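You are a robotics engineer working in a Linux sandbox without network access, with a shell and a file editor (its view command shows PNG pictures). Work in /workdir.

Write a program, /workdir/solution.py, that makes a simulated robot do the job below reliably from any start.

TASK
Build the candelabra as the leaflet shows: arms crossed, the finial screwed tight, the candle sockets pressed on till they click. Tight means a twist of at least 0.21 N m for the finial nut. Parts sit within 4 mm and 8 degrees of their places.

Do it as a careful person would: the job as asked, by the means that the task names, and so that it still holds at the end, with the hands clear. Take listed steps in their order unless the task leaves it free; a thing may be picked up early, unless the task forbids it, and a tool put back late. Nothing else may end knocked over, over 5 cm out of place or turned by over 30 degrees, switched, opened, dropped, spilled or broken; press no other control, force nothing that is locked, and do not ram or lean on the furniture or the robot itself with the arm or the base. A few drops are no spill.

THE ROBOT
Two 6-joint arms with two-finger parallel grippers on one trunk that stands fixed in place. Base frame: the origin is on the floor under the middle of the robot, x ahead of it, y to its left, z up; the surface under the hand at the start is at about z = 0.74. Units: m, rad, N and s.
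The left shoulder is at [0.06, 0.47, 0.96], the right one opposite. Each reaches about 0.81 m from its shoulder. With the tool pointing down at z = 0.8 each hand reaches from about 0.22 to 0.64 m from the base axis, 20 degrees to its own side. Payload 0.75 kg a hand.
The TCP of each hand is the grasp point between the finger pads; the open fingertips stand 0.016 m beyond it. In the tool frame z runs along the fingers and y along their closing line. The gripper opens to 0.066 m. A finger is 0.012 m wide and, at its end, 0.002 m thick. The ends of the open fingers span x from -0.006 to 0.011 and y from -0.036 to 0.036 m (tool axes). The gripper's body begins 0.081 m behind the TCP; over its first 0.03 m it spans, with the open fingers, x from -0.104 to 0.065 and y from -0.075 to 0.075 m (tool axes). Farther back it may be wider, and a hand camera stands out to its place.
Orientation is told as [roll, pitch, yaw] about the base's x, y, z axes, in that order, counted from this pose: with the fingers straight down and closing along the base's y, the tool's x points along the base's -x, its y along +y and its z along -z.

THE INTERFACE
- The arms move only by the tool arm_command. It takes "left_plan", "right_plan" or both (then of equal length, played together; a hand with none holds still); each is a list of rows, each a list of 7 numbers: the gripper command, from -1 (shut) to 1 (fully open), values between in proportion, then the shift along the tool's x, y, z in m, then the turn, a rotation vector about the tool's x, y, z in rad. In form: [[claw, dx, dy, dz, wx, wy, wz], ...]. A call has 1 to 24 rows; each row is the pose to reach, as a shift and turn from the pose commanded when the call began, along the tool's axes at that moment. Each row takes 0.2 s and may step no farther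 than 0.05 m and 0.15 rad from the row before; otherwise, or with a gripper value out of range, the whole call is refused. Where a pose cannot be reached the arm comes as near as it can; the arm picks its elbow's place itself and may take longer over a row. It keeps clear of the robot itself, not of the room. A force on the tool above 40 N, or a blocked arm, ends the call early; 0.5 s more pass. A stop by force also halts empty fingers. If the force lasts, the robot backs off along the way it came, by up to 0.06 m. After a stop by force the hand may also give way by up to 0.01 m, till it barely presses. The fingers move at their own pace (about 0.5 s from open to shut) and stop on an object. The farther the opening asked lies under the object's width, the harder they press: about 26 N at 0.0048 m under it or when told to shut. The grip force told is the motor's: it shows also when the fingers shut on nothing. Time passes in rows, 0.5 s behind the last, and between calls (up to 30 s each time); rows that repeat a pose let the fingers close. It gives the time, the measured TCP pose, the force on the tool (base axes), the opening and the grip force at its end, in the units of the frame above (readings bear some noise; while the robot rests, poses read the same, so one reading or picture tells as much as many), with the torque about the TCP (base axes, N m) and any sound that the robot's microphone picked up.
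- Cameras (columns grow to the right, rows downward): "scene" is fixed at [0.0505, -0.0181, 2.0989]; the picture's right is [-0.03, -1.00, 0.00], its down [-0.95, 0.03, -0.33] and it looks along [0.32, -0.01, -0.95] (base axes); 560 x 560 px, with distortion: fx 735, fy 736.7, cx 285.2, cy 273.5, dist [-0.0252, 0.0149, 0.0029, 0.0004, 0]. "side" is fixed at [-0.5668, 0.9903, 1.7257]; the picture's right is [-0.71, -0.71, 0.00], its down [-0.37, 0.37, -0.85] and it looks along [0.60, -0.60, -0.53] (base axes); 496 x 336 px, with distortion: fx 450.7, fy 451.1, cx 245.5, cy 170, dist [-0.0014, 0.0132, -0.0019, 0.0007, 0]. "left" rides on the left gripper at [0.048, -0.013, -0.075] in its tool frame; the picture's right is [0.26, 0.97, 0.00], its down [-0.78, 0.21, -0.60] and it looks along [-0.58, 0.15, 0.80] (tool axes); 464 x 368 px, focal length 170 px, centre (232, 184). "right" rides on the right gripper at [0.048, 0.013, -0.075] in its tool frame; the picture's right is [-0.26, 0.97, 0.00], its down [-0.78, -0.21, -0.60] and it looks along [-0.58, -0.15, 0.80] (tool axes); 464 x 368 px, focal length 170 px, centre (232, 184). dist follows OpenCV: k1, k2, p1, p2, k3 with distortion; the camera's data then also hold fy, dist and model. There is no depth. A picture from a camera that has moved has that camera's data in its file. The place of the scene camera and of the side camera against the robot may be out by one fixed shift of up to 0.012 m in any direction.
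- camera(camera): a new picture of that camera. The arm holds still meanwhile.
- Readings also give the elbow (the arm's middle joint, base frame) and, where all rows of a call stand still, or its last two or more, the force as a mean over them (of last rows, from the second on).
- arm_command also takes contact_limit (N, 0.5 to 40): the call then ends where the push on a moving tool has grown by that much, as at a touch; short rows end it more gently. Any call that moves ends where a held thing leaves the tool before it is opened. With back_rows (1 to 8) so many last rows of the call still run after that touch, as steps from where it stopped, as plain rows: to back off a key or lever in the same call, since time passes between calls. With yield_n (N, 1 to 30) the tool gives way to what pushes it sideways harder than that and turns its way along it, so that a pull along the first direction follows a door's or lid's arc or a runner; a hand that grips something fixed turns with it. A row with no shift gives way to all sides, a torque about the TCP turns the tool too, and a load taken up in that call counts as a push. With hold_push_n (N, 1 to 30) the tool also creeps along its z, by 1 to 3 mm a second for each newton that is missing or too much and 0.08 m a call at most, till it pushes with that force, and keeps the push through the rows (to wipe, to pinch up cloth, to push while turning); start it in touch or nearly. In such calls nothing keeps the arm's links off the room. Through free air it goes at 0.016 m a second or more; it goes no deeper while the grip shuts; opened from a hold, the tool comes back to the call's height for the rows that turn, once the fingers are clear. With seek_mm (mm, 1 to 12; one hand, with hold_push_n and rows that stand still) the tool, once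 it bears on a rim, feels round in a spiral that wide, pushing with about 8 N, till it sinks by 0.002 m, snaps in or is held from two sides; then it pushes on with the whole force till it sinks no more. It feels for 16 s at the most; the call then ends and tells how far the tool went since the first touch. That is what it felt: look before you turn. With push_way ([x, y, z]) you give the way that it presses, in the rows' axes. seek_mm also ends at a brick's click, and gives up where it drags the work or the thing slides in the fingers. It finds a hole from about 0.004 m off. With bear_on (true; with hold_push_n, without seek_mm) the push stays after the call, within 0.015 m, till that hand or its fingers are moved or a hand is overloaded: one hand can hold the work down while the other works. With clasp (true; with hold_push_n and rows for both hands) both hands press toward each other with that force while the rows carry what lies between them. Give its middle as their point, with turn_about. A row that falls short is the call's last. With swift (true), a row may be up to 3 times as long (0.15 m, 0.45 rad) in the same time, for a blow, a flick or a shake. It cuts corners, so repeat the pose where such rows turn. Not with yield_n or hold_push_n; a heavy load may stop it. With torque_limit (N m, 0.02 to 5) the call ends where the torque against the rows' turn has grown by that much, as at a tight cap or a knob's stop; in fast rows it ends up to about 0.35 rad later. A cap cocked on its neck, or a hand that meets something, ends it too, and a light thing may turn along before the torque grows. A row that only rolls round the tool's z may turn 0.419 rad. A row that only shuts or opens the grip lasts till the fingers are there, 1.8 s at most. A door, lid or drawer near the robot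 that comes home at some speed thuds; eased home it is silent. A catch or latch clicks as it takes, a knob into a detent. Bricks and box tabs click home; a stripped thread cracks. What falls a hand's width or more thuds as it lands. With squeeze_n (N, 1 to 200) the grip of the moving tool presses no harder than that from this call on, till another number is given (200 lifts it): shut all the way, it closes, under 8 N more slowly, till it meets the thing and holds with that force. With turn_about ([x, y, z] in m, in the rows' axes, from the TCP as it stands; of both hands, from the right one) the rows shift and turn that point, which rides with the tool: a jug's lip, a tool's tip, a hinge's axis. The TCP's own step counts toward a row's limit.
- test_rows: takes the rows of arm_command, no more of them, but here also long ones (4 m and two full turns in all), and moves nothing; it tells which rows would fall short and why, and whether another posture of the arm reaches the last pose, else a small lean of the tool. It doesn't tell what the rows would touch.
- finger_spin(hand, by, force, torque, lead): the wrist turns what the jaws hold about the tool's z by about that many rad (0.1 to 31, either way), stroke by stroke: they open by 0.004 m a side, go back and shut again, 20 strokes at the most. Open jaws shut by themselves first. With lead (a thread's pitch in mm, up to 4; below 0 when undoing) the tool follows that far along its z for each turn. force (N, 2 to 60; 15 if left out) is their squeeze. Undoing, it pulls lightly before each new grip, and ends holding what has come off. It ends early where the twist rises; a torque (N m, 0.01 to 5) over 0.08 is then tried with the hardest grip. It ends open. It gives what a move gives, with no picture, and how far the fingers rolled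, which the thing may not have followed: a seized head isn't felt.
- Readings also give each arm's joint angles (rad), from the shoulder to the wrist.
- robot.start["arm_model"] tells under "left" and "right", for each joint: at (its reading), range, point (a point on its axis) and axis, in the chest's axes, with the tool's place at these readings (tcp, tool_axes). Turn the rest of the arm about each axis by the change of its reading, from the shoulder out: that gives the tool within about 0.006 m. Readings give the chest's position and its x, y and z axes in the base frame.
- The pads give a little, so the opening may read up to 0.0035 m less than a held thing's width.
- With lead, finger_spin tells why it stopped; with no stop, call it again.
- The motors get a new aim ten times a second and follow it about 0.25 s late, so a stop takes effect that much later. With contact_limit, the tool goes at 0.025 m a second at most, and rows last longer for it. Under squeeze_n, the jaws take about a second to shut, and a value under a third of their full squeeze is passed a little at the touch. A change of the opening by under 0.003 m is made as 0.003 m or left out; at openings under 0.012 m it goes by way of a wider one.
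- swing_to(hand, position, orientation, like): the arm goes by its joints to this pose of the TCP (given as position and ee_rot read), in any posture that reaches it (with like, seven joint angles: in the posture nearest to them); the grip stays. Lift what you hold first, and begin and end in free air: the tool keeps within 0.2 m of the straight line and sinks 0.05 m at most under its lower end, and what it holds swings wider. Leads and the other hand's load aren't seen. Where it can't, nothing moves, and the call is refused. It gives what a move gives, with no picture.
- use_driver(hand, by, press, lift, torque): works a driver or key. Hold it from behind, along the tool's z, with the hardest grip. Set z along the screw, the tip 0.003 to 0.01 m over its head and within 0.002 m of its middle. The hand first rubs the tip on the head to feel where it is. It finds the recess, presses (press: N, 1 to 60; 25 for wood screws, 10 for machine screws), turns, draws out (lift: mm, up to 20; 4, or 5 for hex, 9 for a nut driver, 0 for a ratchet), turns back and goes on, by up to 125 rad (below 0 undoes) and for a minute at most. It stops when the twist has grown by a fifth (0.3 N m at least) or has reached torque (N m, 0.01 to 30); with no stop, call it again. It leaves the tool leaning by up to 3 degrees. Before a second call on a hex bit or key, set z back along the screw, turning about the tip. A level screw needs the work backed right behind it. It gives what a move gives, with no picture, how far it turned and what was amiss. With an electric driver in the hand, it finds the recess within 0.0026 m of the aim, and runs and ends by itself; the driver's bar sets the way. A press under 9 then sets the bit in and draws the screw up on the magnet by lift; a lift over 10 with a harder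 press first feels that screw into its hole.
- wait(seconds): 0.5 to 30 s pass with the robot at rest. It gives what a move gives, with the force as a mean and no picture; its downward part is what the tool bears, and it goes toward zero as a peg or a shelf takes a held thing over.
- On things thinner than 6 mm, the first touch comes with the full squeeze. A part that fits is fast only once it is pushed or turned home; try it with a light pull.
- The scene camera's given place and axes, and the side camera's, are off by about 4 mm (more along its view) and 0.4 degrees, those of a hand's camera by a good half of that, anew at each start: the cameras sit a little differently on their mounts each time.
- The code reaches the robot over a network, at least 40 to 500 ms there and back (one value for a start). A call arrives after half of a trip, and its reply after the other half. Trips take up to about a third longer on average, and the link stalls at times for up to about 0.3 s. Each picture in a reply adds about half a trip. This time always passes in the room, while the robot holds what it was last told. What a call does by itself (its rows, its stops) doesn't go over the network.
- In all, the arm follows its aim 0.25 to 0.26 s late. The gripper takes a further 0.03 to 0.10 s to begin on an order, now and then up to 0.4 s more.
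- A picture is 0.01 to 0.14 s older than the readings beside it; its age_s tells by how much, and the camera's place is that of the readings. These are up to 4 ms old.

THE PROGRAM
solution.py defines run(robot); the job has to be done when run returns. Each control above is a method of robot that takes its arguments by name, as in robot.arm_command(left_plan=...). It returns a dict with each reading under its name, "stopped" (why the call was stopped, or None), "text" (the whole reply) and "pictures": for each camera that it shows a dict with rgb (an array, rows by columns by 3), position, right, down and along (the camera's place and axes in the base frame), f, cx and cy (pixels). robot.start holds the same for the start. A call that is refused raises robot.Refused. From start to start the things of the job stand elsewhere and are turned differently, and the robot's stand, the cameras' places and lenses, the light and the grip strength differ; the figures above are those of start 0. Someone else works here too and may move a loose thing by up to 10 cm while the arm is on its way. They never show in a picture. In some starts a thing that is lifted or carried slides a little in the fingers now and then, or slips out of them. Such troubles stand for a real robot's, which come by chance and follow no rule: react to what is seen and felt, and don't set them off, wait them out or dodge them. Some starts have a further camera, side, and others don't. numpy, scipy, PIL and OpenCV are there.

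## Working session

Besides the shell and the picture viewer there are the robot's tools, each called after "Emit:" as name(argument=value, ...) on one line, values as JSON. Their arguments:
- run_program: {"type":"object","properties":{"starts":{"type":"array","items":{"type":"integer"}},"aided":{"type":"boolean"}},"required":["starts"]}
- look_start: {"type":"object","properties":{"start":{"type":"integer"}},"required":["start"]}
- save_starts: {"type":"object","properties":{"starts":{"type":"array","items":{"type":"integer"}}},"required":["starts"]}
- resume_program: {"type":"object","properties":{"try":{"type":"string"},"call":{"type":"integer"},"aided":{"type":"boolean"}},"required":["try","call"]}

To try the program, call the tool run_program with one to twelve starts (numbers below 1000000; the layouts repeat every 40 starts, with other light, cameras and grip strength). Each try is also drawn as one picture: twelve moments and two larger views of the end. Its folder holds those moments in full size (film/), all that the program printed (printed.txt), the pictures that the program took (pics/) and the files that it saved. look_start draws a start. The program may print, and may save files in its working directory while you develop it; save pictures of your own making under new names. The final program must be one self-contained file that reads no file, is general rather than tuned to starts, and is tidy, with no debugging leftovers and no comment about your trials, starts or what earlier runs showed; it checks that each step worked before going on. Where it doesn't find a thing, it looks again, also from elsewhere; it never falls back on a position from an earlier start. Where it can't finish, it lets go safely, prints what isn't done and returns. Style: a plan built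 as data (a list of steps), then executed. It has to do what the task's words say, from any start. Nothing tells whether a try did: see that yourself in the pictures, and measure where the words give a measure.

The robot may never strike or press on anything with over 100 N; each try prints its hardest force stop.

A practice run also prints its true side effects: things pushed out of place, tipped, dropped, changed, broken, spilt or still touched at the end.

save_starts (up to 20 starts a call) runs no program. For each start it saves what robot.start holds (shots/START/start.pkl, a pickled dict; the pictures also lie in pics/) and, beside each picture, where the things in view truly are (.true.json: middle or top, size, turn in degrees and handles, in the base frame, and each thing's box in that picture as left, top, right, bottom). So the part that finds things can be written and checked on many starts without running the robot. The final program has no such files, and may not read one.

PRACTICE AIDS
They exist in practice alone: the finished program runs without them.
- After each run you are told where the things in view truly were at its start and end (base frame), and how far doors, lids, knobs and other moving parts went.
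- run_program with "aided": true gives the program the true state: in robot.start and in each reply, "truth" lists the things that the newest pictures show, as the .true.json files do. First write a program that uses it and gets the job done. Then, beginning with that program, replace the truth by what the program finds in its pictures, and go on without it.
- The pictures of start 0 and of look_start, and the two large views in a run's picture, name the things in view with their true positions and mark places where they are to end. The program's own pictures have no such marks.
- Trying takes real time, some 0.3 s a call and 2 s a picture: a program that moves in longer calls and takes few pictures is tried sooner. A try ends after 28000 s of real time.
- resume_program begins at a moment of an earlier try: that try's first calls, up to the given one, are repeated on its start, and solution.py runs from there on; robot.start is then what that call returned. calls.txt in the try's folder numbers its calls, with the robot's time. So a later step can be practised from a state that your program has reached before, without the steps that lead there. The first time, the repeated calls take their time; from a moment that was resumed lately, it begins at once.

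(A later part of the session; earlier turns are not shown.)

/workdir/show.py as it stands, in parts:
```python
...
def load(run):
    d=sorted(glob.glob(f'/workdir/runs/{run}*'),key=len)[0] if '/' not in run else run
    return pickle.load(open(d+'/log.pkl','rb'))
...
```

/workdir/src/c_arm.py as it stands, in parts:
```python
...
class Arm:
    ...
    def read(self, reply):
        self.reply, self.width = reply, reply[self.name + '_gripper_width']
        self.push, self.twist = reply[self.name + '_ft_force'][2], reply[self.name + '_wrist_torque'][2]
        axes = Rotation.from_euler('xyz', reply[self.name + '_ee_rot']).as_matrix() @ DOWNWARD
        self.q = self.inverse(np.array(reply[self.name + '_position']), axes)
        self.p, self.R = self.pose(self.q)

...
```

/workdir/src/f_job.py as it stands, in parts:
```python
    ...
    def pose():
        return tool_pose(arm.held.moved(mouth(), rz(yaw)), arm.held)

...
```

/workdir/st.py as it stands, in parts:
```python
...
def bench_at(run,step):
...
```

Emit:
run_program(starts=[42,43,44,47,48,49,51,52], aided=true)

```text
start 42: the program ran to its end; ended at 1637 s after 1040 calls; force stops 0; side effects: none; picture: runs/063_start42/film.png
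truly, at the start (base frame, m): candelabra foot middle [0.467, 0.036, 0.824], turned 14.0 degrees; faceted bead middle [0.255, 0.111, 0.754], turned -116.0 degrees; gem spacer middle [0.263, 0.404, 0.746], turned 35.0 degrees; faceted bead middle [0.282, 0.321, 0.754], turned -112.0 degrees; candelabra arm middle [0.443, 0.189, 0.763], turned -175.0 degrees; faceted bead middle [0.556, 0.431, 0.754], turned 73.0 degrees; candelabra arm middle [0.456, 0.291, 0.763], turned -24.0 degrees; drip ring middle [0.294, -0.373, 0.747], turned 151.0 degrees; taper candle middle [0.493, -0.103, 0.8], turned -106.0 degrees; drip ring middle [0.359, -0.199, 0.747], turned 53.0 degrees; taper candle middle [0.479, -0.153, 0.8], turned -106.0 degrees; drip ring middle [0.64, -0.22, 0.747], turned 6.0 degrees; taper candle middle [0.464, -0.203, 0.8], turned -106.0 degrees; drip ring middle [0.594, -0.359, 0.747], turned -87.0 degrees; taper candle middle [0.45, -0.253, 0.8], turned -106.0 degrees; finial nut middle [0.367, 0.462, 0.755], turned -134.0 degrees
truly, at the end (base frame, m): candelabra foot middle [0.318, 0.029, 0.824], turned 52.0 degrees; faceted bead middle [0.318, 0.028, 0.871], turned -32.0 degrees; gem spacer middle [0.317, 0.03, 0.808], turned 109.0 degrees; faceted bead middle [0.317, 0.029, 0.829], turned 6.0 degrees; candelabra arm middle [0.318, 0.029, 0.908], turned -38.0 degrees; faceted bead middle [0.318, 0.029, 0.788], turned 132.0 degrees; candelabra arm middle [0.318, 0.029, 0.866], turned -124.0 degrees; drip ring middle [0.371, 0.107, 0.882], turned -21.0 degrees; taper candle middle [0.493, -0.104, 0.8], turned -107.0 degrees; drip ring middle [0.392, -0.03, 0.924], turned -37.0 degrees; taper candle middle [0.478, -0.154, 0.8], turned -107.0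 degrees; drip ring middle [0.266, -0.05, 0.882], turned 56.0 degrees; taper candle middle [0.362, -0.004, 0.948], turned -137.0 degrees; drip ring middle [0.244, 0.087, 0.924], turned -17.0 degrees; taper candle middle [0.371, 0.108, 0.949], turned -176.0 degrees; finial nut middle [0.318, 0.029, 0.921], turned -108.0 degrees
[152 233s] Could not thread the pink bead: dropped.
[233 358s] Could not thread the first arm: dropped.
[313 492s]   ! arm_command ['heard: thud']
[314 493s] Could not thread the second arm across the first: dropped.
[436 712s]   ! arm_command ['heard: thud']
[437 713s] Could not start the finial on its thread: dropped.
[671 1090s] The finial is tightened to 0.38 N m.
[976 1527s] Could not put in candle 2: dropped.
[988 1548s] Could not put in candle 2: the candle is not where it was.
[999 1568s] Could not put in candle 2: the candle is not where it was.
[1010 1587s] Could not put in candle 2: the candle is not where it was.
[1021 1606s] Could not put in candle 2: the candle is not where it was.
[1032 1624s] Could not put in candle 2: the candle is not where it was.
[1029 1617s] == step 24 put in candle 2 real 986
end real 994

start 43: the program ran to its end; ended at 3019 s after 1644 calls; force stops 0; side effects: none; picture: runs/063_start43/film.png
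truly, at the start (base frame, m): candelabra foot middle [0.515, 0.042, 0.824], turned 144.0 degrees; faceted bead middle [0.465, 0.384, 0.754], turned 98.0 degrees; gem spacer middle [0.556, 0.401, 0.746], turned -137.0 degrees; faceted bead middle [0.532, 0.31, 0.754], turned -93.0 degrees; candelabra arm middle [0.469, 0.211, 0.763], turned 12.0 degrees; faceted bead middle [0.258, 0.226, 0.754], turned -35.0 degrees; candelabra arm middle [0.328, 0.331, 0.763], turned -179.0 degrees; drip ring middle [0.287, -0.178, 0.747], turned -129.0 degrees; taper candle middle [0.493, -0.114, 0.8], turned -112.0 degrees; drip ring middle [0.318, -0.337, 0.747], turned -103.0 degrees; taper candle middle [0.474, -0.162, 0.8], turned -112.0 degrees; drip ring middle [0.597, -0.132, 0.747], turned -48.0 degrees; taper candle middle [0.454, -0.211, 0.8], turned -112.0 degrees; drip ring middle [0.286, 0.076, 0.747], turned 155.0 degrees; taper candle middle [0.435, -0.259, 0.8], turned -112.0 degrees; finial nut middle [0.368, 0.127, 0.755], turned -34.0 degrees
truly, at the end (base frame, m): candelabra foot middle [0.309, 0.009, 0.824], turned 147.0 degrees; faceted bead middle [0.308, 0.009, 0.788], turned -96.0 degrees; gem spacer middle [0.308, 0.01, 0.808], turned 68.0 degrees; faceted bead middle [0.308, 0.01, 0.829], turned -170.0 degrees; candelabra arm middle [0.309, 0.009, 0.908], turned -34.0 degrees; faceted bead middle [0.308, 0.01, 0.871], turned 143.0 degrees; candelabra arm middle [0.309, 0.009, 0.866], turned -123.0 degrees; drip ring middle [0.257, -0.07, 0.882], turned 32.0 degrees; taper candle middle [0.23, 0.062, 0.991], turned 168.0 degrees; drip ring middle [0.23, 0.062, 0.924], turned -163.0 degrees; taper candle middle [0.361, 0.088, 0.949], turned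 167.0 degrees; drip ring middle [0.388, -0.043, 0.924], turned -27.0 degrees; taper candle middle [0.334, -0.193, 0.75], turned -107.0 degrees; drip ring middle [0.36, 0.089, 0.882], turned -65.0 degrees; taper candle middle [0.388, -0.044, 0.991], turned -122.0 degrees; finial nut middle [0.309, 0.009, 0.921], turned -124.0 degrees
[1310 2380s] Could not put on socket 4: the right arm cannot go straight there.
[1321 2408s] Could not put on socket 4: the socket is not where it was.
[1344 2476s] Could not put on socket 4: the socket is not where it was.
[1492 2750s]   ! arm_command ['heard: thud']
[1493 2751s] Could not put in candle 2: dropped.
[1505 2772s] Could not put in candle 2: the candle is not where it was.
[1539 2833s] Could not put in candle 3: the candle is not where it was.
[1550 2853s] Could not put in candle 3: the candle is not where it was.
[1581 2903s] Could not put in candle 4: the candle is not where it was.
[1592 2925s] Could not put in candle 4: the candle is not where it was.
[1603 2945s] Could not put in candle 4: the candle is not where it was.
[1614 2966s] Could not put in candle 4: the candle is not where it was.
[1625 2986s] Could not put in candle 4: the candle is not where it was.
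[1636 3006s] Could not put in candle 4: the candle is not where it was.
[1633 2998s] == step 26 put in candle 4 real 1573
end real 1582

start 44: the program ran to its end; ended at 2074 s after 874 calls; force stops 7, the hardest at 60 N; side effects: none; picture: runs/063_start44/film.png
truly, at the start (base frame, m): candelabra foot middle [0.283, -0.046, 0.824], turned 148.0 degrees; faceted bead middle [0.479, 0.354, 0.754], turned -112.0 degrees; gem spacer middle [0.414, 0.12, 0.746], turned 135.0 degrees; faceted bead middle [0.298, 0.282, 0.754], turned 45.0 degrees; candelabra arm middle [0.294, 0.212, 0.763], turned 173.0 degrees; faceted bead middle [0.403, 0.362, 0.754], turned 107.0 degrees; candelabra arm middle [0.466, 0.279, 0.763], turned -176.0 degrees; drip ring middle [0.352, -0.22, 0.747], turned 56.0 degrees; taper candle middle [0.448, -0.089, 0.8], turned -94.0 degrees; drip ring middle [0.243, 0.102, 0.747], turned -95.0 degrees; taper candle middle [0.445, -0.14, 0.8], turned -94.0 degrees; drip ring middle [0.536, -0.111, 0.747], turned 87.0 degrees; taper candle middle [0.441, -0.192, 0.8], turned -94.0 degrees; drip ring middle [0.241, -0.406, 0.747], turned -111.0 degrees; taper candle middle [0.437, -0.244, 0.8], turned -94.0 degrees; finial nut middle [0.565, 0.427, 0.755], turned 50.0 degrees
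truly, at the end (base frame, m): candelabra foot middle [0.337, -0.046, 0.824], turned 158.0 degrees; faceted bead middle [0.574, 0.231, 0.754], turned -74.0 degrees; gem spacer middle [0.337, -0.046, 0.808], turned 145.0 degrees; faceted bead middle [0.336, -0.046, 0.829], turned 106.0 degrees; candelabra arm middle [0.401, 0.407, 0.763], turned -180.0 degrees; faceted bead middle [0.336, -0.046, 0.788], turned -27.0 degrees; candelabra arm middle [0.453, 0.024, 0.759], turned -127.0 degrees; drip ring middle [0.352, -0.22, 0.747], turned 56.0 degrees; taper candle middle [0.448, -0.089, 0.8], turned -94.0 degrees; drip ring middle [0.553, 0.346, 0.747], turned -25.0 degrees; taper candle middle [0.445, -0.14, 0.8], turned -94.0 degrees; drip ring middle [0.536, -0.111, 0.747], turned 87.0 degrees; taper candle middle [0.441, -0.192, 0.8], turned -94.0 degrees; drip ring middle [0.241, -0.406, 0.747], turned -111.0 degrees; taper candle middle [0.437, -0.244, 0.8], turned -94.0 degrees; finial nut middle [0.565, 0.427, 0.755], turned 50.0 degrees
[297 589s] Could not thread the pink bead: dropped.
[422 832s] Could not thread the first arm: dropped.
[578 1274s]   ! arm_command ['stops so far: 1, the hardest at 48 N', 'stopped in row 19 (left hand): the force on the tool passed its limit at 48 N (t
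[578 1274s] Could not thread the first arm: stopped in row 19 (left hand): the force on the tool passed its limit at 48 N (the readings are from after
[720 1669s]   ! arm_command ['stops so far: 2, the hardest at 60 N', 'stopped in row 24 (left hand): the force on the tool passed its limit at 60 N (t
[720 1669s] Could not thread the first arm: stopped in row 24 (left hand): the force on the tool passed its limit at 60 N (the readings are from after
[725 1676s]   ! arm_command ['stops so far: 3, the hardest at 60 N', 'stopped in row 5 (left hand): the force on the tool passed its limit at 41 N (th
[725 1676s] Could not thread the first arm: stopped in row 5 (left hand): the force on the tool passed its limit at 41 N (the readings are from after 
[730 1682s]   ! arm_command ['stops so far: 4, the hardest at 60 N', 'stopped in row 4 (left hand): the force on the tool passed its limit at 40 N (th
[730 1682s] Could not thread the first arm: stopped in row 4 (left hand): the force on the tool passed its limit at 40 N (the readings are from after 
[733 1686s]   ! arm_command ['stops so far: 5, the hardest at 60 N', 'stopped in row 2 (left hand): the force on the tool passed its limit at 40 N (th
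[735 1689s]   ! arm_command ['stops so far: 6, the hardest at 60 N', 'stopped in row 4 (left hand): the force on the tool passed its limit at 42 N (th
[735 1689s] Could not thread the first arm: stopped in row 4 (left hand): the force on the tool passed its limit at 42 N (the readings are from after 
[874 2074s]   ! arm_command ['stops so far: 7, the hardest at 60 N', 'stopped in row 18 (left hand): the force on the tool passed its limit at 57 N (t
[410 812s] == step 6 thread the first arm real 452
end real 1042

start 47: the program ran to its end; ended at 2088 s after 1217 calls; force stops 0; side effects: none; picture: runs/063_start47/film.png
truly, at the start (base frame, m): candelabra foot middle [0.406, 0.068, 0.824], turned 3.0 degrees; faceted bead middle [0.593, 0.029, 0.754], turned -136.0 degrees; gem spacer middle [0.249, 0.339, 0.746], turned 109.0 degrees; faceted bead middle [0.349, 0.345, 0.754], turned -132.0 degrees; candelabra arm middle [0.391, 0.227, 0.763], turned -164.0 degrees; faceted bead middle [0.47, 0.399, 0.754], turned -152.0 degrees; candelabra arm middle [0.35, 0.469, 0.763], turned 1.0 degrees; drip ring middle [0.261, -0.093, 0.747], turned -85.0 degrees; taper candle middle [0.47, -0.181, 0.8], turned -83.0 degrees; drip ring middle [0.271, 0.102, 0.747], turned 55.0 degrees; taper candle middle [0.476, -0.232, 0.8], turned -83.0 degrees; drip ring middle [0.38, -0.131, 0.747], turned -125.0 degrees; taper candle middle [0.482, -0.284, 0.8], turned -83.0 degrees; drip ring middle [0.383, -0.229, 0.747], turned 25.0 degrees; taper candle middle [0.489, -0.336, 0.8], turned -83.0 degrees; finial nut middle [0.541, 0.434, 0.755], turned -149.0 degrees
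truly, at the end (base frame, m): candelabra foot middle [0.326, 0.024, 0.824], turned 4.0 degrees; faceted bead middle [0.326, 0.024, 0.871], turned 122.0 degrees; gem spacer middle [0.326, 0.023, 0.808], turned 138.0 degrees; faceted bead middle [0.326, 0.024, 0.829], turned -42.0 degrees; candelabra arm middle [0.325, 0.024, 0.908], turned 3.0 degrees; faceted bead middle [0.326, 0.024, 0.788], turned -72.0 degrees; candelabra arm middle [0.326, 0.024, 0.866], turned 94.0 degrees; drip ring middle [0.23, 0.019, 0.924], turned -16.0 degrees; taper candle middle [0.23, 0.018, 0.991], turned 86.0 degrees; drip ring middle [0.32, 0.119, 0.882], turned -45.0 degrees; taper candle middle [0.332, -0.071, 0.949], turned -83.0 degrees; drip ring middle [0.332, -0.07, 0.882], turned 114.0 degrees; taper candle middle [0.42, 0.029, 0.991], turned 177.0 degrees; drip ring middle [0.42, 0.03, 0.924], turned 126.0 degrees; taper candle middle [0.319, 0.119, 0.949], turned -163.0 degrees; finial nut middle [0.326, 0.024, 0.921], turned 53.0 degrees
[178 293s] Could not thread the spacer: dropped.
[240 425s] Could not thread the spacer: the spacer is not where it was.
[257 459s] Could not thread the spacer: the spacer is not where it was.
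[273 497s] Could not thread the spacer: the spacer is not where it was.
[395 704s]   ! arm_command ['heard: thud']
[396 706s] Could not thread the first arm: dropped.
[530 964s] Could not start the finial on its thread: the finial is not where it was.
[745 1312s] The finial is tightened to 0.40 N m.
[852 1465s] Could not put on socket 1: the fingers did not close on the socket.
[928 1606s]   ! arm_command ['heard: thud']
[929 1608s] Could not put on socket 2: dropped.
[1041 1800s]   ! arm_command ['heard: thud']
[1042 1801s] Could not put on socket 4: dropped.
[1217 2088s] The candelabra is built.
[1214 2078s] == step 27 take the hands away real 1182
end real 1185

start 48: the program ran to its end; ended at 3246 s after 1593 calls; force stops 0; side effects: none; picture: runs/063_start48/film.png
truly, at the start (base frame, m): candelabra foot middle [0.287, 0.05, 0.824], turned 69.0 degrees; faceted bead middle [0.504, 0.489, 0.754], turned -143.0 degrees; gem spacer middle [0.481, 0.399, 0.746], turned 70.0 degrees; faceted bead middle [0.203, 0.194, 0.754], turned 35.0 degrees; candelabra arm middle [0.459, 0.233, 0.763], turned 163.0 degrees; faceted bead middle [0.342, 0.396, 0.754], turned 146.0 degrees; candelabra arm middle [0.348, 0.32, 0.763], turned 0.0 degrees; drip ring middle [0.331, -0.229, 0.747], turned -117.0 degrees; taper candle middle [0.433, -0.068, 0.8], turned -84.0 degrees; drip ring middle [0.338, -0.132, 0.747], turned -169.0 degrees; taper candle middle [0.439, -0.12, 0.8], turned -84.0 degrees; drip ring middle [0.581, -0.176, 0.747], turned -88.0 degrees; taper candle middle [0.444, -0.171, 0.8], turned -84.0 degrees; drip ring middle [0.428, 0.027, 0.747], turned 115.0 degrees; taper candle middle [0.45, -0.223, 0.8], turned -84.0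 degrees; finial nut middle [0.527, 0.328, 0.755], turned 108.0 degrees
truly, at the end (base frame, m): candelabra foot middle [0.299, 0.034, 0.824], turned 67.0 degrees; faceted bead middle [0.299, 0.034, 0.788], turned -72.0 degrees; gem spacer middle [0.298, 0.034, 0.808], turned 103.0 degrees; faceted bead middle [0.298, 0.034, 0.829], turned 154.0 degrees; candelabra arm middle [0.299, 0.034, 0.908], turned 157.0 degrees; faceted bead middle [0.299, 0.034, 0.871], turned -139.0 degrees; candelabra arm middle [0.299, 0.034, 0.866], turned 67.0 degrees; drip ring middle [0.337, 0.121, 0.882], turned 2.0 degrees; taper candle middle [0.261, -0.053, 0.949], turned -92.0 degrees; drip ring middle [0.385, -0.004, 0.924], turned -79.0 degrees; taper candle middle [0.211, 0.071, 0.991], turned -76.0 degrees; drip ring middle [0.212, 0.072, 0.924], turned -8.0 degrees; taper candle middle [0.386, -0.004, 0.991], turned -173.0 degrees; drip ring middle [0.261, -0.053, 0.882], turned 141.0 degrees; taper candle middle [0.337, 0.121, 0.949], turned -167.0 degrees; finial nut middle [0.299, 0.034, 0.921], turned 9.0 degrees
[175 322s]   ! arm_command ['heard: thud']
[176 323s] Could not thread the first arm: dropped.
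[263 508s]   ! arm_command ['stopped in row 1 (left hand): the held thing left the tool; the commanded pose is now the measured one']
[263 508s] Could not thread the second arm across the first: stopped in row 1 (left hand): the held thing left the tool; the commanded pose is now the
[657 1306s] The finial is tightened to 0.39 N m.
[723 1418s]   ! arm_command ['heard: thud', 'stopped in row 7 (right hand): the held thing left the tool; the commanded pose is now the measured one']
[723 1418s] Could not put on drip ring 3: stopped in row 7 (right hand): the held thing left the tool; the commanded pose is now the measured one.
[868 1750s] Could not put on drip ring 3: no ring is to be seen.
[1167 2413s] Could not put on drip ring 4: no ring is to be seen.
[1368 2822s]   ! arm_command ['heard: thud']
[1369 2823s] Could not put on socket 4: dropped.
[1437 2972s]   ! arm_command ['stopped in row 5 (right hand): the held thing left the tool; the commanded pose is now the measured one']
[1437 2972s] Could not put on socket 4: stopped in row 5 (right hand): the held thing left the tool; the commanded pose is now the measured one.
[1593 3246s] The candelabra is built.
[1590 3237s] == step 27 take the hands away real 1616
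end real 1618

start 49: the program ran to its end; ended at 1735 s after 780 calls; force stops 6, the hardest at 57 N; side effects: none; picture: runs/063_start49/film.png
truly, at the start (base frame, m): candelabra foot middle [0.498, 0.085, 0.824], turned 90.0 degrees; faceted bead middle [0.36, 0.442, 0.754], turned -91.0 degrees; gem spacer middle [0.349, 0.156, 0.746], turned -29.0 degrees; faceted bead middle [0.412, 0.308, 0.754], turned -90.0 degrees; candelabra arm middle [0.377, 0.22, 0.763], turned -3.0 degrees; faceted bead middle [0.569, 0.444, 0.754], turned 24.0 degrees; candelabra arm middle [0.558, 0.361, 0.763], turned -15.0 degrees; drip ring middle [0.323, -0.116, 0.747], turned 49.0 degrees; taper candle middle [0.561, -0.034, 0.8], turned -102.0 degrees; drip ring middle [0.504, -0.36, 0.747], turned 135.0 degrees; taper candle middle [0.55, -0.085, 0.8], turned -102.0 degrees; drip ring middle [0.634, 0.062, 0.747], turned -170.0 degrees; taper candle middle [0.54, -0.136, 0.8], turned -102.0 degrees; drip ring middle [0.643, -0.072, 0.747], turned -6.0 degrees; taper candle middle [0.529, -0.187, 0.8], turned -102.0 degrees; finial nut middle [0.531, 0.227, 0.755], turned -70.0 degrees
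truly, at the end (base frame, m): candelabra foot middle [0.315, 0.016, 0.824], turned 74.0 degrees; faceted bead middle [0.316, 0.016, 0.788], turned -19.0 degrees; gem spacer middle [0.316, 0.015, 0.808], turned 58.0 degrees; faceted bead middle [0.315, 0.016, 0.829], turned 71.0 degrees; candelabra arm middle [0.272, -0.053, 0.767], turned 12.0 degrees; faceted bead middle [0.316, 0.015, 0.871], turned -42.0 degrees; candelabra arm middle [0.315, 0.015, 0.867], turned -106.0 degrees; drip ring middle [0.323, -0.174, 0.747], turned -41.0 degrees; taper candle middle [0.561, -0.034, 0.8], turned -102.0 degrees; drip ring middle [0.504, -0.36, 0.747], turned 135.0 degrees; taper candle middle [0.55, -0.085, 0.8], turned -102.0 degrees; drip ring middle [0.655, 0.06, 0.747], turned -158.0 degrees; taper candle middle [0.54, -0.136, 0.8], turned -102.0 degrees; drip ring middle [0.643, -0.072, 0.747], turned -6.0 degrees; taper candle middle [0.529, -0.187, 0.8], turned -102.0 degrees; finial nut middle [0.524, 0.221, 0.754], turned -156.0 degrees
[286 558s]   ! arm_command ['heard: thud']
[287 559s] Could not thread the second purple bead: dropped.
[359 717s] Could not thread the second arm across the first: dropped.
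[505 1081s]   ! arm_command ['stops so far: 1, the hardest at 56 N', 'stopped in row 22 (left hand): the force on the tool passed its limit at 56 N (t
[505 1081s] Could not thread the second arm across the first: stopped in row 22 (left hand): the force on the tool passed its limit at 56 N (the readi
[510 1088s]   ! arm_command ['stops so far: 2, the hardest at 56 N', 'stopped in row 4 (left hand): the force on the tool passed its limit at 54 N (th
[510 1088s] Could not thread the second arm across the first: stopped in row 4 (left hand): the force on the tool passed its limit at 54 N (the readin
[644 1414s]   ! arm_command ['stops so far: 3, the hardest at 57 N', 'stopped in row 22 (left hand): the force on the tool passed its limit at 57 N (t
[644 1414s] Could not thread the second arm across the first: stopped in row 22 (left hand): the force on the tool passed its limit at 57 N (the readi
[649 1420s]   ! arm_command ['stops so far: 4, the hardest at 57 N', 'stopped in row 4 (left hand): the force on the tool passed its limit at 54 N (th
[649 1420s] Could not thread the second arm across the first: stopped in row 4 (left hand): the force on the tool passed its limit at 54 N (the readin
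[775 1729s]   ! arm_command ['stops so far: 5, the hardest at 57 N', 'stopped in row 22 (left hand): the force on the tool passed its limit at 54 N (t
[775 1729s] Could not thread the second arm across the first: stopped in row 22 (left hand): the force on the tool passed its limit at 54 N (the readi
[780 1735s]   ! arm_command ['stops so far: 6, the hardest at 57 N', 'stopped in row 4 (left hand): the force on the tool passed its limit at 46 N (th
[349 701s] == step 8 thread the second arm across the first real 415
end real 930

start 51: the program ran to its end; ended at 865 s after 385 calls; force stops 6, the hardest at 54 N; side effects: none; picture: runs/063_start51/film.png
truly, at the start (base frame, m): candelabra foot middle [0.531, 0.072, 0.824], turned -96.0 degrees; faceted bead middle [0.419, 0.404, 0.754], turned 34.0 degrees; gem spacer middle [0.555, 0.479, 0.746], turned -51.0 degrees; faceted bead middle [0.412, 0.261, 0.754], turned 44.0 degrees; candelabra arm middle [0.506, 0.202, 0.763], turned 179.0 degrees; faceted bead middle [0.521, 0.41, 0.754], turned 113.0 degrees; candelabra arm middle [0.604, 0.303, 0.763], turned 157.0 degrees; drip ring middle [0.44, -0.328, 0.747], turned -98.0 degrees; taper candle middle [0.658, -0.093, 0.8], turned -97.0 degrees; drip ring middle [0.371, -0.024, 0.747], turned -143.0 degrees; taper candle middle [0.651, -0.144, 0.8], turned -97.0 degrees; drip ring middle [0.388, 0.064, 0.747], turned -7.0 degrees; taper candle middle [0.645, -0.196, 0.8], turned -97.0 degrees; drip ring middle [0.657, 0.111, 0.747], turned 169.0 degrees; taper candle middle [0.639, -0.248, 0.8], turned -97.0 degrees; finial nut middle [0.349, 0.445, 0.755], turned 44.0 degrees
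truly, at the end (base frame, m): candelabra foot middle [0.366, 0.018, 0.824], turned -91.0 degrees; faceted bead middle [0.445, 0.372, 0.754], turned 19.0 degrees; gem spacer middle [0.54, 0.197, 0.755], turned -25.0 degrees; faceted bead middle [0.412, 0.261, 0.754], turned 44.0 degrees; candelabra arm middle [0.506, 0.202, 0.763], turned 179.0 degrees; faceted bead middle [0.366, 0.018, 0.788], turned -138.0 degrees; candelabra arm middle [0.604, 0.303, 0.763], turned 157.0 degrees; drip ring middle [0.44, -0.328, 0.747], turned -98.0 degrees; taper candle middle [0.658, -0.093, 0.8], turned -97.0 degrees; drip ring middle [0.366, -0.173, 0.747], turned -141.0 degrees; taper candle middle [0.651, -0.144, 0.8], turned -97.0 degrees; drip ring middle [0.486, 0.278, 0.747], turned 12.0 degrees; taper candle middle [0.645, -0.196, 0.8], turned -97.0 degrees; drip ring middle [0.657, 0.111, 0.747], turned 169.0 degrees; taper candle middle [0.639, -0.248, 0.8], turned -97.0 degrees; finial nut middle [0.349, 0.445, 0.755], turned 44.0 degrees
[128 260s] Could not thread the first purple bead: dropped.
[192 402s] Could not thread the spacer: dropped.
[360 832s]   ! arm_command ['stops so far: 1, the hardest at 46 N', 'stopped in row 1 (left hand): the force on the tool passed its limit at 46 N (the
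[360 832s] Could not thread the spacer: stopped in row 1 (left hand): the force on the tool passed its limit at 46 N (the readings are from after the 
[365 839s]   ! arm_command ['stops so far: 2, the hardest at 47 N', 'stopped in row 4 (left hand): the force on the tool passed its limit at 47 N (the
[365 839s] Could not thread the spacer: stopped in row 4 (left hand): the force on the tool passed its limit at 47 N (the readings are from after the 
[370 846s]   ! arm_command ['stops so far: 3, the hardest at 50 N', 'stopped in row 3 (left hand): the force on the tool passed its limit at 50 N (the
[370 846s] Could not thread the spacer: stopped in row 3 (left hand): the force on the tool passed its limit at 50 N (the readings are from after the 
[375 852s]   ! arm_command ['stops so far: 4, the hardest at 50 N', 'stopped in row 3 (left hand): the force on the tool passed its limit at 46 N (the
[375 852s] Could not thread the spacer: stopped in row 3 (left hand): the force on the tool passed its limit at 46 N (the readings are from after the 
[380 858s]   ! arm_command ['stops so far: 5, the hardest at 52 N', 'stopped in row 3 (left hand): the force on the tool passed its limit at 52 N (the
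[380 858s] Could not thread the spacer: stopped in row 3 (left hand): the force on the tool passed its limit at 52 N (the readings are from after the 
[385 865s]   ! arm_command ['stops so far: 6, the hardest at 54 N', 'stopped in row 3 (left hand): the force on the tool passed its limit at 54 N (the
[182 382s] == step 4 thread the spacer real 224
end real 464

start 52: the program ran to its end; ended at 3002 s after 1499 calls; force stops 0; side effects: none; picture: runs/063_start52/film.png
truly, at the start (base frame, m): candelabra foot middle [0.447, 0.074, 0.824], turned -20.0 degrees; faceted bead middle [0.244, 0.359, 0.754], turned 167.0 degrees; gem spacer middle [0.281, 0.116, 0.746], turned -158.0 degrees; faceted bead middle [0.561, 0.341, 0.754], turned -176.0 degrees; candelabra arm middle [0.579, 0.089, 0.763], turned -94.0 degrees; faceted bead middle [0.291, 0.416, 0.754], turned 177.0 degrees; candelabra arm middle [0.34, 0.226, 0.763], turned 7.0 degrees; drip ring middle [0.358, -0.421, 0.747], turned 117.0 degrees; taper candle middle [0.528, -0.172, 0.8], turned -95.0 degrees; drip ring middle [0.302, 0.014, 0.747], turned -93.0 degrees; taper candle middle [0.523, -0.224, 0.8], turned -95.0 degrees; drip ring middle [0.595, -0.418, 0.747], turned -102.0 degrees; taper candle middle [0.519, -0.275, 0.8], turned -95.0 degrees; drip ring middle [0.381, -0.247, 0.747], turned 172.0 degrees; taper candle middle [0.514, -0.327, 0.8], turned -95.0 degrees; finial nut middle [0.345, 0.333, 0.755], turned -43.0 degrees
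truly, at the end (base frame, m): candelabra foot middle [0.322, 0.02, 0.824], turned 7.0 degrees; faceted bead middle [0.322, 0.02, 0.871], turned -118.0 degrees; gem spacer middle [0.321, 0.02, 0.808], turned 142.0 degrees; faceted bead middle [0.321, 0.021, 0.829], turned -107.0 degrees; candelabra arm middle [0.321, 0.02, 0.908], turned -172.0 degrees; faceted bead middle [0.321, 0.02, 0.788], turned -103.0 degrees; candelabra arm middle [0.321, 0.02, 0.866], turned -83.0 degrees; drip ring middle [0.416, 0.034, 0.924], turned -84.0 degrees; taper candle middle [0.528, -0.172, 0.8], turned -95.0 degrees; drip ring middle [0.31, 0.115, 0.882], turned 98.0 degrees; taper candle middle [0.523, -0.224, 0.8], turned -95.0 degrees; drip ring middle [0.228, 0.007, 0.924], turned -142.0 degrees; taper candle middle [0.519, -0.275, 0.8], turned -95.0 degrees; drip ring middle [0.457, -0.175, 0.765], turned -80.0 degrees; taper candle middle [0.514, -0.327, 0.8], turned -95.0 degrees; finial nut middle [0.322, 0.02, 0.921], turned -154.0 degrees
[157 282s]   ! arm_command ['heard: thud']
[158 283s] Could not thread the spacer: dropped.
[271 504s] Could not thread the second purple bead: dropped.
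[411 775s] Could not start the finial on its thread: dropped.
[602 1129s] The finial is tightened to 0.38 N m.
[641 1196s]   ! arm_command ['heard: thud']
[642 1197s] Could not put on drip ring 2: dropped.
[817 1551s] Could not put on drip ring 4: no ring is to be seen.
[933 1797s] Could not put on drip ring 4: no ring is to be seen.
[1049 2041s] Could not put on drip ring 4: no ring is to be seen.
[1161 2280s] Could not put on drip ring 4: no ring is to be seen.
[1275 2523s] Could not put on drip ring 4: no ring is to be seen.
[1387 2762s] Could not put on drip ring 4: no ring is to be seen.
[1387 2762s] == step 14 put on drip ring 4 real 1286
end real 1374
```

```bash
cd /workdir && python - <<'E'
exec(open('/workdir/st.py').read())
for run,n in (('063_start44',578),('063_start44',720),('063_start49',505),('063_start51',360)):
    D=load(run); b=bench_at(run,3); a=b.arms[0]
    print(run)
    for c in [c for c in D['calls'] if n-4<=c['n']<=n+5]:
        a=b.arms[c['h']=='right']; p,R=a.pose(c['q']); print(' ',c['n'],c['h'],c['by'],p.round(3),R[:,2].round(2),'q',c['q'].round(2),'F',c['F'])
E
for s in 44 49 51; do cut -c1-170 runs/063_start$s/printed_full.txt | awk '/DROP/{n=0;buf=""} {buf=buf"\n"$0} /force on the tool/{print buf; exit}' | grep -v "sink from\|locate\|gauge\|scan"; done
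```

```text
063_start44
  574 left follow [0.298 0.691 0.988] [ 0.01  0.   -1.  ] q [ 0.75 -0.08  1.91  0.05  1.32  1.31] F [1.7, 1.8, 0.3]
  576 left follow [0.319 0.656 0.988] [ 0.01  0.01 -1.  ] q [ 0.61 -0.1   1.94  0.06  1.32 -0.92] F [3.4, 1.6, -0.7]
  578 left follow [0.365 0.766 0.889] [ 0.   -0.01 -1.  ] q [0.77 0.35 1.69 0.05 1.13 1.52] F [-0.6, 0.2, 2.4]
  580 left grip [0.365 0.766 0.889] [ 0. -0. -1.] q [0.76 0.35 1.69 0.05 1.12 1.52] F [-6.1, -7.3, 6.0]
  581 left follow [0.366 0.767 0.898] [ 0.01  0.   -1.  ] q [0.76 0.33 1.68 0.05 1.14 1.53] F [0.0, 0.8, -2.2]
  583 left follow [0.051 0.731 1.053] [ 0.05  0.04 -1.  ] q [ 1.64 -0.34  1.95 -0.    1.52  0.05] F [-0.3, 2.6, 1.7]
063_start44
  716 left follow [0.298 0.692 0.988] [ 0.01  0.01 -1.  ] q [ 0.75 -0.08  1.91  0.05  1.32  1.31] F [2.6, 1.9, 0.0]
  718 left follow [0.319 0.654 0.987] [ 0.    0.01 -1.  ] q [ 0.61 -0.1   1.94  0.06  1.32 -0.93] F [0.9, 1.4, -0.5]
  720 left follow [0.375 0.799 0.843] [ 0.01 -0.   -1.  ] q [0.8  0.51 1.6  0.04 1.06 2.23] F [-0.5, -2.2, 5.4]
  722 left grip [0.375 0.799 0.843] [ 0.01 -0.   -1.  ] q [0.8  0.5  1.6  0.04 1.05 2.22] F [1.7, 2.0, -0.3]
  723 left follow [0.374 0.799 0.853] [ 0.01 -0.   -1.  ] q [0.8  0.49 1.59 0.04 1.08 2.23] F [-0.4, 1.0, -2.3]
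  725 left follow [0.368 0.804 0.869] [ 0.03 -0.   -1.  ] q [0.83 0.45 1.6  0.02 1.1  1.96] F [3.1, 2.1, -4.5]
063_start49
  501 left follow [0.538 0.69  0.985] [ 0.  0. -1.] q [0.42 0.64 0.86 0.01 1.64 0.78] F [-5.3, -2.5, -1.5]
  503 left follow [0.562 0.654 0.984] [-0. -0. -1.] q [ 0.34  0.69  0.78 -0.    1.68 -1.21] F [-5.9, -2.4, -2.6]
  505 left follow [0.54  0.788 0.865] [-0.01 -0.   -1.  ] q [0.57 0.96 0.67 0.01 1.52 1.63] F [4.7, 3.2, 1.1]
  507 left grip [0.54  0.787 0.865] [-0.01 -0.   -1.  ] q [0.57 0.95 0.69 0.01 1.51 1.62] F [-9.5, -5.1, 4.8]
  508 left follow [0.541 0.788 0.872] [-0.01 -0.   -1.  ] q [0.57 0.95 0.67 0.   1.53 1.64] F [2.8, 1.2, -1.1]
  510 left follow [0.525 0.799 0.892] [ 0.02 -0.   -1.  ] q [ 0.61  0.87  0.77 -0.01  1.49  1.55] F [-2.3, -2.4, -2.4]
063_start51
  357 left follow [0.56  0.657 0.985] [ 0.  0. -1.] q [ 0.37  0.68  0.8  -0.04  1.63 -1.17] F [-3.0, -1.3, -1.4]
  360 left follow [0.516 0.815 0.843] [ 0.01  0.   -1.  ] q [ 0.66  0.92  0.83 -0.04  1.35  2.34] F [-9.0, -6.8, 2.3]
  362 left grip [0.516 0.815 0.843] [ 0.01  0.   -1.  ] q [ 0.66  0.92  0.83 -0.04  1.35  2.34] F [-7.7, -6.0, 1.8]
  363 left follow [0.517 0.818 0.853] [ 0.01  0.01 -1.  ] q [ 0.66  0.92  0.8  -0.04  1.38  2.33] F [-3.0, -1.2, -2.6]
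  365 left follow [0.5   0.821 0.869] [ 0.03  0.   -1.  ] q [ 0.69  0.83  0.91 -0.06  1.35  2.08] F [3.0, 2.5, -6.3]

[420 829s]   DROP arm [0.4268 0.0395 0.9581] 9 13
[422 832s] Could not thread the first arm: dropped.
[431 848s]    fit 265 find_foot foot sup 0.70 d [-0.6  0.1  0. ] [0. 0. 0.]
[431 848s]    fit 267 gone finial sup 0.56 d [ 0.3 -0.1  0. ] [-0.  -0.  -0.4]
[439 872s]    fit 282 find_due arm sup 0.20 d [ 0.3 -1.1 -0.3] [ 0.   0.  -1.1]
[439 872s]    fit 283 find_due arm sup 0.17 d [ 0.5 -1.2 -0.2] [ 0.   0.  -0.9]
[439 872s]    fit 284 find_due arm sup 0.18 d [0.5 1.4 0. ] [ 0.   0.  -1.4]
[439 872s]    fit 285 find_due arm sup 0.18 d [ 0.1 -3.1  0.8] [0. 0. 0.]
[439 872s]    fit 286 find_due arm sup 0.18 d [ 0.5 -2.2  0.7] [0.  0.  0.7]
[439 872s]    fit 287 find_due arm sup 0.18 d [ 0.1 -0.7  0.8] [0.  0.  0.8]
[439 872s]    fit 288 find_due arm sup 0.18 d [ 0.1 -0.5 -0.2] [0. 0. 1.]
[439 872s]    fit 289 find_due arm sup 0.17 d [ 0.1 -0.2 -1. ] [0. 0. 1.]
[439 872s]    fit 290 find_due arm sup 0.16 d [ 0.2 -2.5 -0.8] [0.  0.  1.2]
[439 872s]    fit 291 find_due arm sup 0.18 d [ 0.8 -1.5  0.1] [ 0.   0.  -0.3]
[439 872s]    fit 292 find_due arm sup 0.15 d [ 1.3 -0.4 -0.2] [0.  0.  0.2]
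[439 872s]    fit 293 find_due arm sup 0.18 d [3.1 0.6 1.1] [ 0.   0.  -0.9]
[439 872s]    fit 294 find_due arm sup 0.18 d [ 2.  -0.7  1.3] [ 0.   0.  -0.4]
[439 872s]    fit 295 find_due arm sup 0.17 d [ 0.6 -1.6  0.2] [0.  0.  0.5]
[439 872s]    fit 296 find_due arm sup 0.17 d [ 1.2 -0.4 -0.6] [0.  0.  0.5]
[439 872s]    fit 297 find_due arm sup 0.18 d [-1.1 -0.5  0.4] [ 0.   0.  -0.2]
[439 872s]    fit 298 find_due arm sup 0.16 d [-1.6  0.5 -0.7] [ 0.   0.  -0.7]
[439 872s]    fit 299 find_due arm sup 0.17 d [ 1.4 -1.2  0.2] [0.  0.  0.2]
[439 872s]    fit 300 find_due arm sup 0.16 d [ 0.2 -2.9 -0.9] [0. 0. 0.]
[439 872s]    fit 301 find_due arm sup 0.17 d [ 1.8 -0.9  0.3] [ 0.   0.  -0.2]
[439 872s]    fit 302 find_due arm sup 0.14 d [-0.1 -1.6  1. ] [ 0.   0.  -0.2]
[439 872s]    fit 303 find_due arm sup 0.16 d [-0.1 -1.4 -0.6] [0.  0.  0.2]
[439 872s]    fit 304 find_due arm sup 0.18 d [ 1.6 -1.9 -0.4] [ 0.  0. -0.]
[449 906s]    fit 305 identify arm 3 views sup 0.40 [0.4699 0.0704 0.7544] tilt 90 yaw -37
[449 906s]    fit 306 identify arm 3 views sup 0.48 [0.4388 0.0291 0.7598] tilt 83 yaw -36
[449 906s]    fit 307 identify arm 3 views sup 0.34 [0.4783 0.0715 0.7544] tilt 90 yaw -58
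[456 933s]    fit 308 identify arm 3 views sup 0.23 [0.517  0.413  0.7555] tilt 101 yaw 102
[456 933s]    fit 309 identify arm 3 views sup 0.20 [0.5279 0.3751 0.7544] tilt 90 yaw -124
[456 933s]    fit 310 identify arm 3 views sup 0.22 [0.5181 0.418  0.7555] tilt 101 yaw 103
[465 961s]    fit 311 identify arm 3 views sup 0.17 [ 0.3108 -0.2347  0.7555] tilt 101 yaw -55
[479 1005s]    fit 312 identify arm 3 views sup 0.48 [0.437  0.0205 0.7525] tilt 75 yaw -35
[537 1134s]    fit 313 identify arm 3 views sup 0.37 [0.4596 0.0632 0.7555] tilt 101 yaw 146
[537 1134s]    fit 314 identify arm 3 views sup 0.39 [0.4558 0.0506 0.7555] tilt 101 yaw -37
[537 1134s]    fit 315 identify arm 3 views sup 0.14 [0.4711 0.1032 0.747 ] tilt 0 yaw 0
[542 1156s]    fit 316 identify arm 2 views sup 0.35 [ 0.606  -0.1223  0.747 ] tilt 0 yaw 0
[547 1173s]    fit 317 identify arm 1 views sup 0.42 [0.6764 0.4831 0.7555] tilt 101 yaw -93
[547 1173s]    fit 318 identify arm 1 views sup 0.31 [0.6895 0.4969 0.747 ] tilt 0 yaw 0
[547 1173s]    fit 319 identify arm 1 views sup 0.21 [0.6707 0.5055 0.7544] tilt 90 yaw 5
[552 1191s]    fit 320 identify arm 1 views sup 0.47 [ 0.6051 -0.0674  0.747 ] tilt 0 yaw 0
[562 1220s]    fit 321 identify arm 3 views sup 0.29 [0.5579 0.4878 0.7555] tilt 101 yaw 90
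[562 1220s]    fit 322 identify arm 3 views sup 0.22 [0.5903 0.4875 0.7553] tilt 98 yaw 90
[562 1220s]    fit 323 identify arm 3 views sup 0.10 [0.5259 0.5011 0.7472] tilt 81 yaw 89
[567 1241s]    fit 324 identify arm 1 views sup 0.42 [ 0.6927 -0.1744  0.7555] tilt 101 yaw 85
[578 1274s]   ! arm_command ['stops so far: 1, the hardest at 48 N', 'stopped in row 19 (left hand): the force on the tool passed its limit at 48 N (the readings are from

[357 714s]   DROP arm [0.3066 0.0183 0.963 ] 8 9
[359 717s] Could not thread the second arm across the first: dropped.
[368 732s]    fit 230 find_foot foot sup 0.60 d [-0.7  1.9  0. ] [0. 0. 0.]
[379 760s]    fit 245 find_due arm sup 0.23 d [-2.1 -2.9 -1.2] [ 0.  0. -1.]
[379 760s]    fit 246 find_due arm sup 0.25 d [-2.7 -1.   1.2] [ 0.   0.  -0.8]
[379 760s]    fit 247 find_due arm sup 0.26 d [-2.7 -0.7 -0.8] [ 0.   0.  -0.7]
[379 760s]    fit 248 find_due arm sup 0.21 d [ 0.1 -0.9  0.1] [0.  0.  1.1]
[379 760s]    fit 249 find_due arm sup 0.24 d [ 0.3 -1.6  0.6] [0.  0.  0.6]
[379 760s]    fit 250 find_due arm sup 0.23 d [ 0.8 -0.6 -0.6] [0.  0.  1.4]
[379 760s]    fit 251 find_due arm sup 0.25 d [ 0.7  0.2 -0.7] [0.  0.  1.1]
[379 760s]    fit 252 find_due arm sup 0.21 d [ 0.5 -1.9 -0. ] [ 0.   0.  -0.2]
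[379 760s]    fit 253 find_due arm sup 0.22 d [ 1.1 -0.4  0.3] [0.  0.  0.5]
[386 781s]    fit 254 identify arm 3 views sup 0.13 [ 0.4778 -0.3091  0.7555] tilt 101 yaw 45
[386 781s]    fit 255 identify arm 3 views sup 0.12 [ 0.4684 -0.3173  0.7555] tilt 101 yaw 43
[386 781s]    fit 256 identify arm 3 views sup 0.18 [ 0.4656 -0.3304  0.7555] tilt 101 yaw -107
[393 803s]    fit 257 identify arm 3 views sup 0.12 [ 0.3906 -0.2987  0.7555] tilt 101 yaw 128
[405 844s]    fit 258 identify arm 2 views sup 0.28 [ 0.6028 -0.0433  0.7544] tilt 90 yaw 54
[405 844s]    fit 259 identify arm 2 views sup 0.19 [ 0.6288 -0.0304  0.747 ] tilt 0 yaw 0
[454 936s]    fit 260 identify arm 1 views sup 0.35 [0.6673 0.5096 0.7544] tilt 90 yaw -90
[454 936s]    fit 261 identify arm 1 views sup 0.38 [0.6899 0.5098 0.7544] tilt 90 yaw -89
[454 936s]    fit 262 identify arm 1 views sup 0.23 [0.642  0.5208 0.7544] tilt 90 yaw 5
[456 940s]    fit 263 identify arm 1 views sup 0.47 [0.6993 0.0621 0.747 ] tilt 0 yaw 0
[462 953s]    fit 264 identify arm 3 views sup 0.28 [0.5491 0.5017 0.7555] tilt 101 yaw 92
[462 953s]    fit 265 identify arm 3 views sup 0.24 [0.5716 0.5003 0.749 ] tilt 99 yaw 91
[467 974s]    fit 266 identify arm 1 views sup 0.65 [ 0.7081 -0.1275  0.747 ] tilt 0 yaw 0
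[473 994s]    fit 267 identify arm 1 views sup 0.44 [0.6864 0.1451 0.747 ] tilt 0 yaw 0
[483 1019s]    fit 268 identify arm 3 views sup 0.13 [ 0.471  -0.3048  0.7555] tilt 101 yaw -133
[483 1019s]    fit 269 identify arm 3 views sup 0.16 [ 0.4778 -0.3365  0.7544] tilt 90 yaw -139
[500 1062s]    fit 270 identify arm 3 views sup 0.10 [0.3261 0.8219 0.747 ] tilt 0 yaw 0
[500 1062s]    fit 271 identify arm 3 views sup 0.02 [0.2884 0.7927 0.7555] tilt 101 yaw -164
[505 1081s]   ! arm_command ['stops so far: 1, the hardest at 56 N', 'stopped in row 22 (left hand): the force on the tool passed its limit at 56 N (the readings are from

[190 399s]   DROP spacer [0.533  0.1977 0.892 ] 7 14
[192 402s] Could not thread the spacer: dropped.
[201 416s]    fit 96 find_foot foot sup 0.60 d [-0.6  0.4  0. ] [0. 0. 0.]
[201 416s]    fit 107 gone socket sup 0.54 d [0.1 0.1 0. ] [0. 0. 0.]
[212 447s]    fit 115 find_due spacer sup 0.43 d [-3.7  1.1 -0.6] [0. 0. 0.]
[212 447s]    fit 116 find_due spacer sup 0.44 d [-0.1 -0.7 -0.5] [0. 0. 0.]
[212 447s]    fit 117 find_due spacer sup 0.43 d [-0.4  0.4  0.5] [0. 0. 0.]
[212 447s]    fit 118 find_due spacer sup 0.40 d [-0.2  0.3 -0.6] [0. 0. 0.]
[212 447s]    fit 119 find_due spacer sup 0.33 d [ 1.1 -0.9  0.1] [0. 0. 0.]
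[212 447s]    fit 120 find_due spacer sup 0.38 d [ 0.7 -0.4  0.1] [0. 0. 0.]
[212 447s]    fit 121 find_due spacer sup 0.36 d [ 0.3 -0.3 -0.1] [0. 0. 0.]
[212 447s]    fit 122 find_due spacer sup 0.37 d [ 0.1  0.3 -0.5] [0. 0. 0.]
[212 447s]    fit 123 find_due spacer sup 0.34 d [-0.9  0.4 -0.8] [0. 0. 0.]
[212 447s]    fit 124 find_due spacer sup 0.34 d [-2.   1.6 -0.2] [0. 0. 0.]
[212 447s]    fit 125 find_due spacer sup 0.27 d [-2.   1.3 -1. ] [0. 0. 0.]
[212 447s]    fit 126 find_due spacer sup 0.27 d [-2.4  1.8  0.1] [0. 0. 0.]
[212 447s]    fit 127 find_due spacer sup 0.25 d [ 0.6  0.5 -0.2] [0. 0. 0.]
[212 447s]    fit 128 find_due spacer sup 0.26 d [ 1.1 -0.9  0.4] [0. 0. 0.]
[212 447s]    fit 129 find_due spacer sup 0.26 d [0.5 0.  0.4] [0. 0. 0.]
[212 447s]    fit 130 find_due spacer sup 0.23 d [0.4 0.1 0.4] [0. 0. 0.]
[212 447s]    fit 131 find_due spacer sup 0.25 d [-0.3  0.8 -0.2] [0. 0. 0.]
[212 447s]    fit 132 find_due spacer sup 0.21 d [-0.1  1.6 -0.5] [0. 0. 0.]
[212 447s]    fit 133 find_due spacer sup 0.25 d [ 0.4 -0.3  0.6] [0. 0. 0.]
[212 447s]    fit 134 find_due spacer sup 0.23 d [ 0.2 -0.2 -0.4] [0. 0. 0.]
[212 447s]    fit 135 find_due spacer sup 0.19 d [-0.1  0.7 -0.2] [0. 0. 0.]
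[212 447s]    fit 136 find_due spacer sup 0.18 d [ 0.1  1.7 -0.4] [0. 0. 0.]
[212 447s]    fit 137 find_due spacer sup 0.18 d [-0.1  1.4 -0.4] [0. 0. 0.]
[212 447s]    fit 138 find_due spacer sup 0.18 d [-0.1  0.  -0.1] [0. 0. 0.]
[212 447s]    fit 139 find_due spacer sup 0.09 d [-0.1 -0.1  0.5] [0. 0. 0.]
[212 447s]    fit 140 find_due spacer sup 0.13 d [0.3 0.3 0.7] [0. 0. 0.]
[212 447s]    fit 141 find_due spacer sup 0.14 d [ 0.3 -0.4  0. ] [0. 0. 0.]
[212 447s]    fit 142 find_due spacer sup 0.16 d [-0.1  0.6 -0.3] [0. 0. 0.]
[212 447s]    fit 143 find_due spacer sup 0.13 d [1.1 0.6 0.2] [0. 0. 0.]
[212 447s]    fit 144 find_due spacer sup 0.17 d [1.5 2.2 1.3] [0. 0. 0.]
[212 447s]    fit 145 find_due spacer sup 0.17 d [ 1.5 -0.5  0.7] [0. 0. 0.]
[212 447s]    fit 146 find_due spacer sup 0.19 d [ 0.2 -0.4  0.2] [0. 0. 0.]
[212 447s]    fit 147 find_due spacer sup 0.19 d [2.2 1.8 1.7] [0. 0. 0.]
[212 447s]    fit 148 find_due spacer sup 0.22 d [ 1.5 -1.1  1.3] [0. 0. 0.]
[212 447s]    fit 149 find_due spacer sup 0.21 d [ 0.7 -1.5 -0.6] [0. 0. 0.]
[212 447s]    fit 150 find_due spacer sup 0.18 d [-0.8  1.9  1.1] [0. 0. 0.]
[212 447s]    fit 151 find_due spacer sup 0.18 d [-1.6  1.3 -0.5] [0. 0. 0.]
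[222 476s]    fit 152 identify spacer 3 views sup 0.42 [0.5424 0.4949 0.7557] tilt 90 yaw 89
[229 496s]    fit 153 identify spacer 3 views sup 0.50 [0.5433 0.1953 0.7557] tilt 90 yaw -64
[234 511s]    fit 154 identify spacer 2 views sup 0.49 [0.6439 0.2827 0.7458] tilt 96 yaw -111
[234 511s]    fit 155 identify spacer 2 views sup 0.42 [0.6618 0.2827 0.7557] tilt 90 yaw 72
[240 527s]    fit 156 identify spacer 3 views sup 0.36 [0.5384 0.499  0.7612] tilt 77 yaw -90
[247 546s]    fit 157 identify spacer 3 views sup 0.33 [0.5815 0.2112 0.7557] tilt 90 yaw 116
[254 567s]    fit 158 identify spacer 3 views sup 0.41 [0.4869 0.1936 0.7557] tilt 90 yaw 43
[303 661s]    fit 159 identify spacer 3 views sup 0.37 [ 0.3987 -0.4818  0.7557] tilt 90 yaw 53
[310 686s]    fit 160 identify spacer 3 views sup 0.31 [ 0.402  -0.5864  0.7557] tilt 90 yaw -142
[316 706s]    fit 161 identify spacer 1 views sup 0.67 [0.7043 0.2654 0.7557] tilt 90 yaw 79
[316 706s]    fit 162 identify spacer 1 views sup 0.59 [0.7058 0.2626 0.7557] tilt 90 yaw -81
[321 721s]    fit 163 identify spacer 1 views sup 0.42 [ 0.6146 -0.603   0.7557] tilt 90 yaw 166
[337 764s]    fit 164 identify spacer 3 views sup 0.30 [0.162  0.7076 0.7557] tilt 90 yaw 35
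[345 788s]    fit 165 identify spacer 3 views sup 0.39 [0.1593 0.6748 0.7549] tilt 75 yaw 0
[353 810s]    fit 166 identify spacer 3 views sup 0.31 [0.1641 0.7441 0.7557] tilt 90 yaw 13
[360 832s]   ! arm_command ['stops so far: 1, the hardest at 46 N', 'stopped in row 1 (left hand): the force on the tool passed its limit at 46 N (the readings are from a
```

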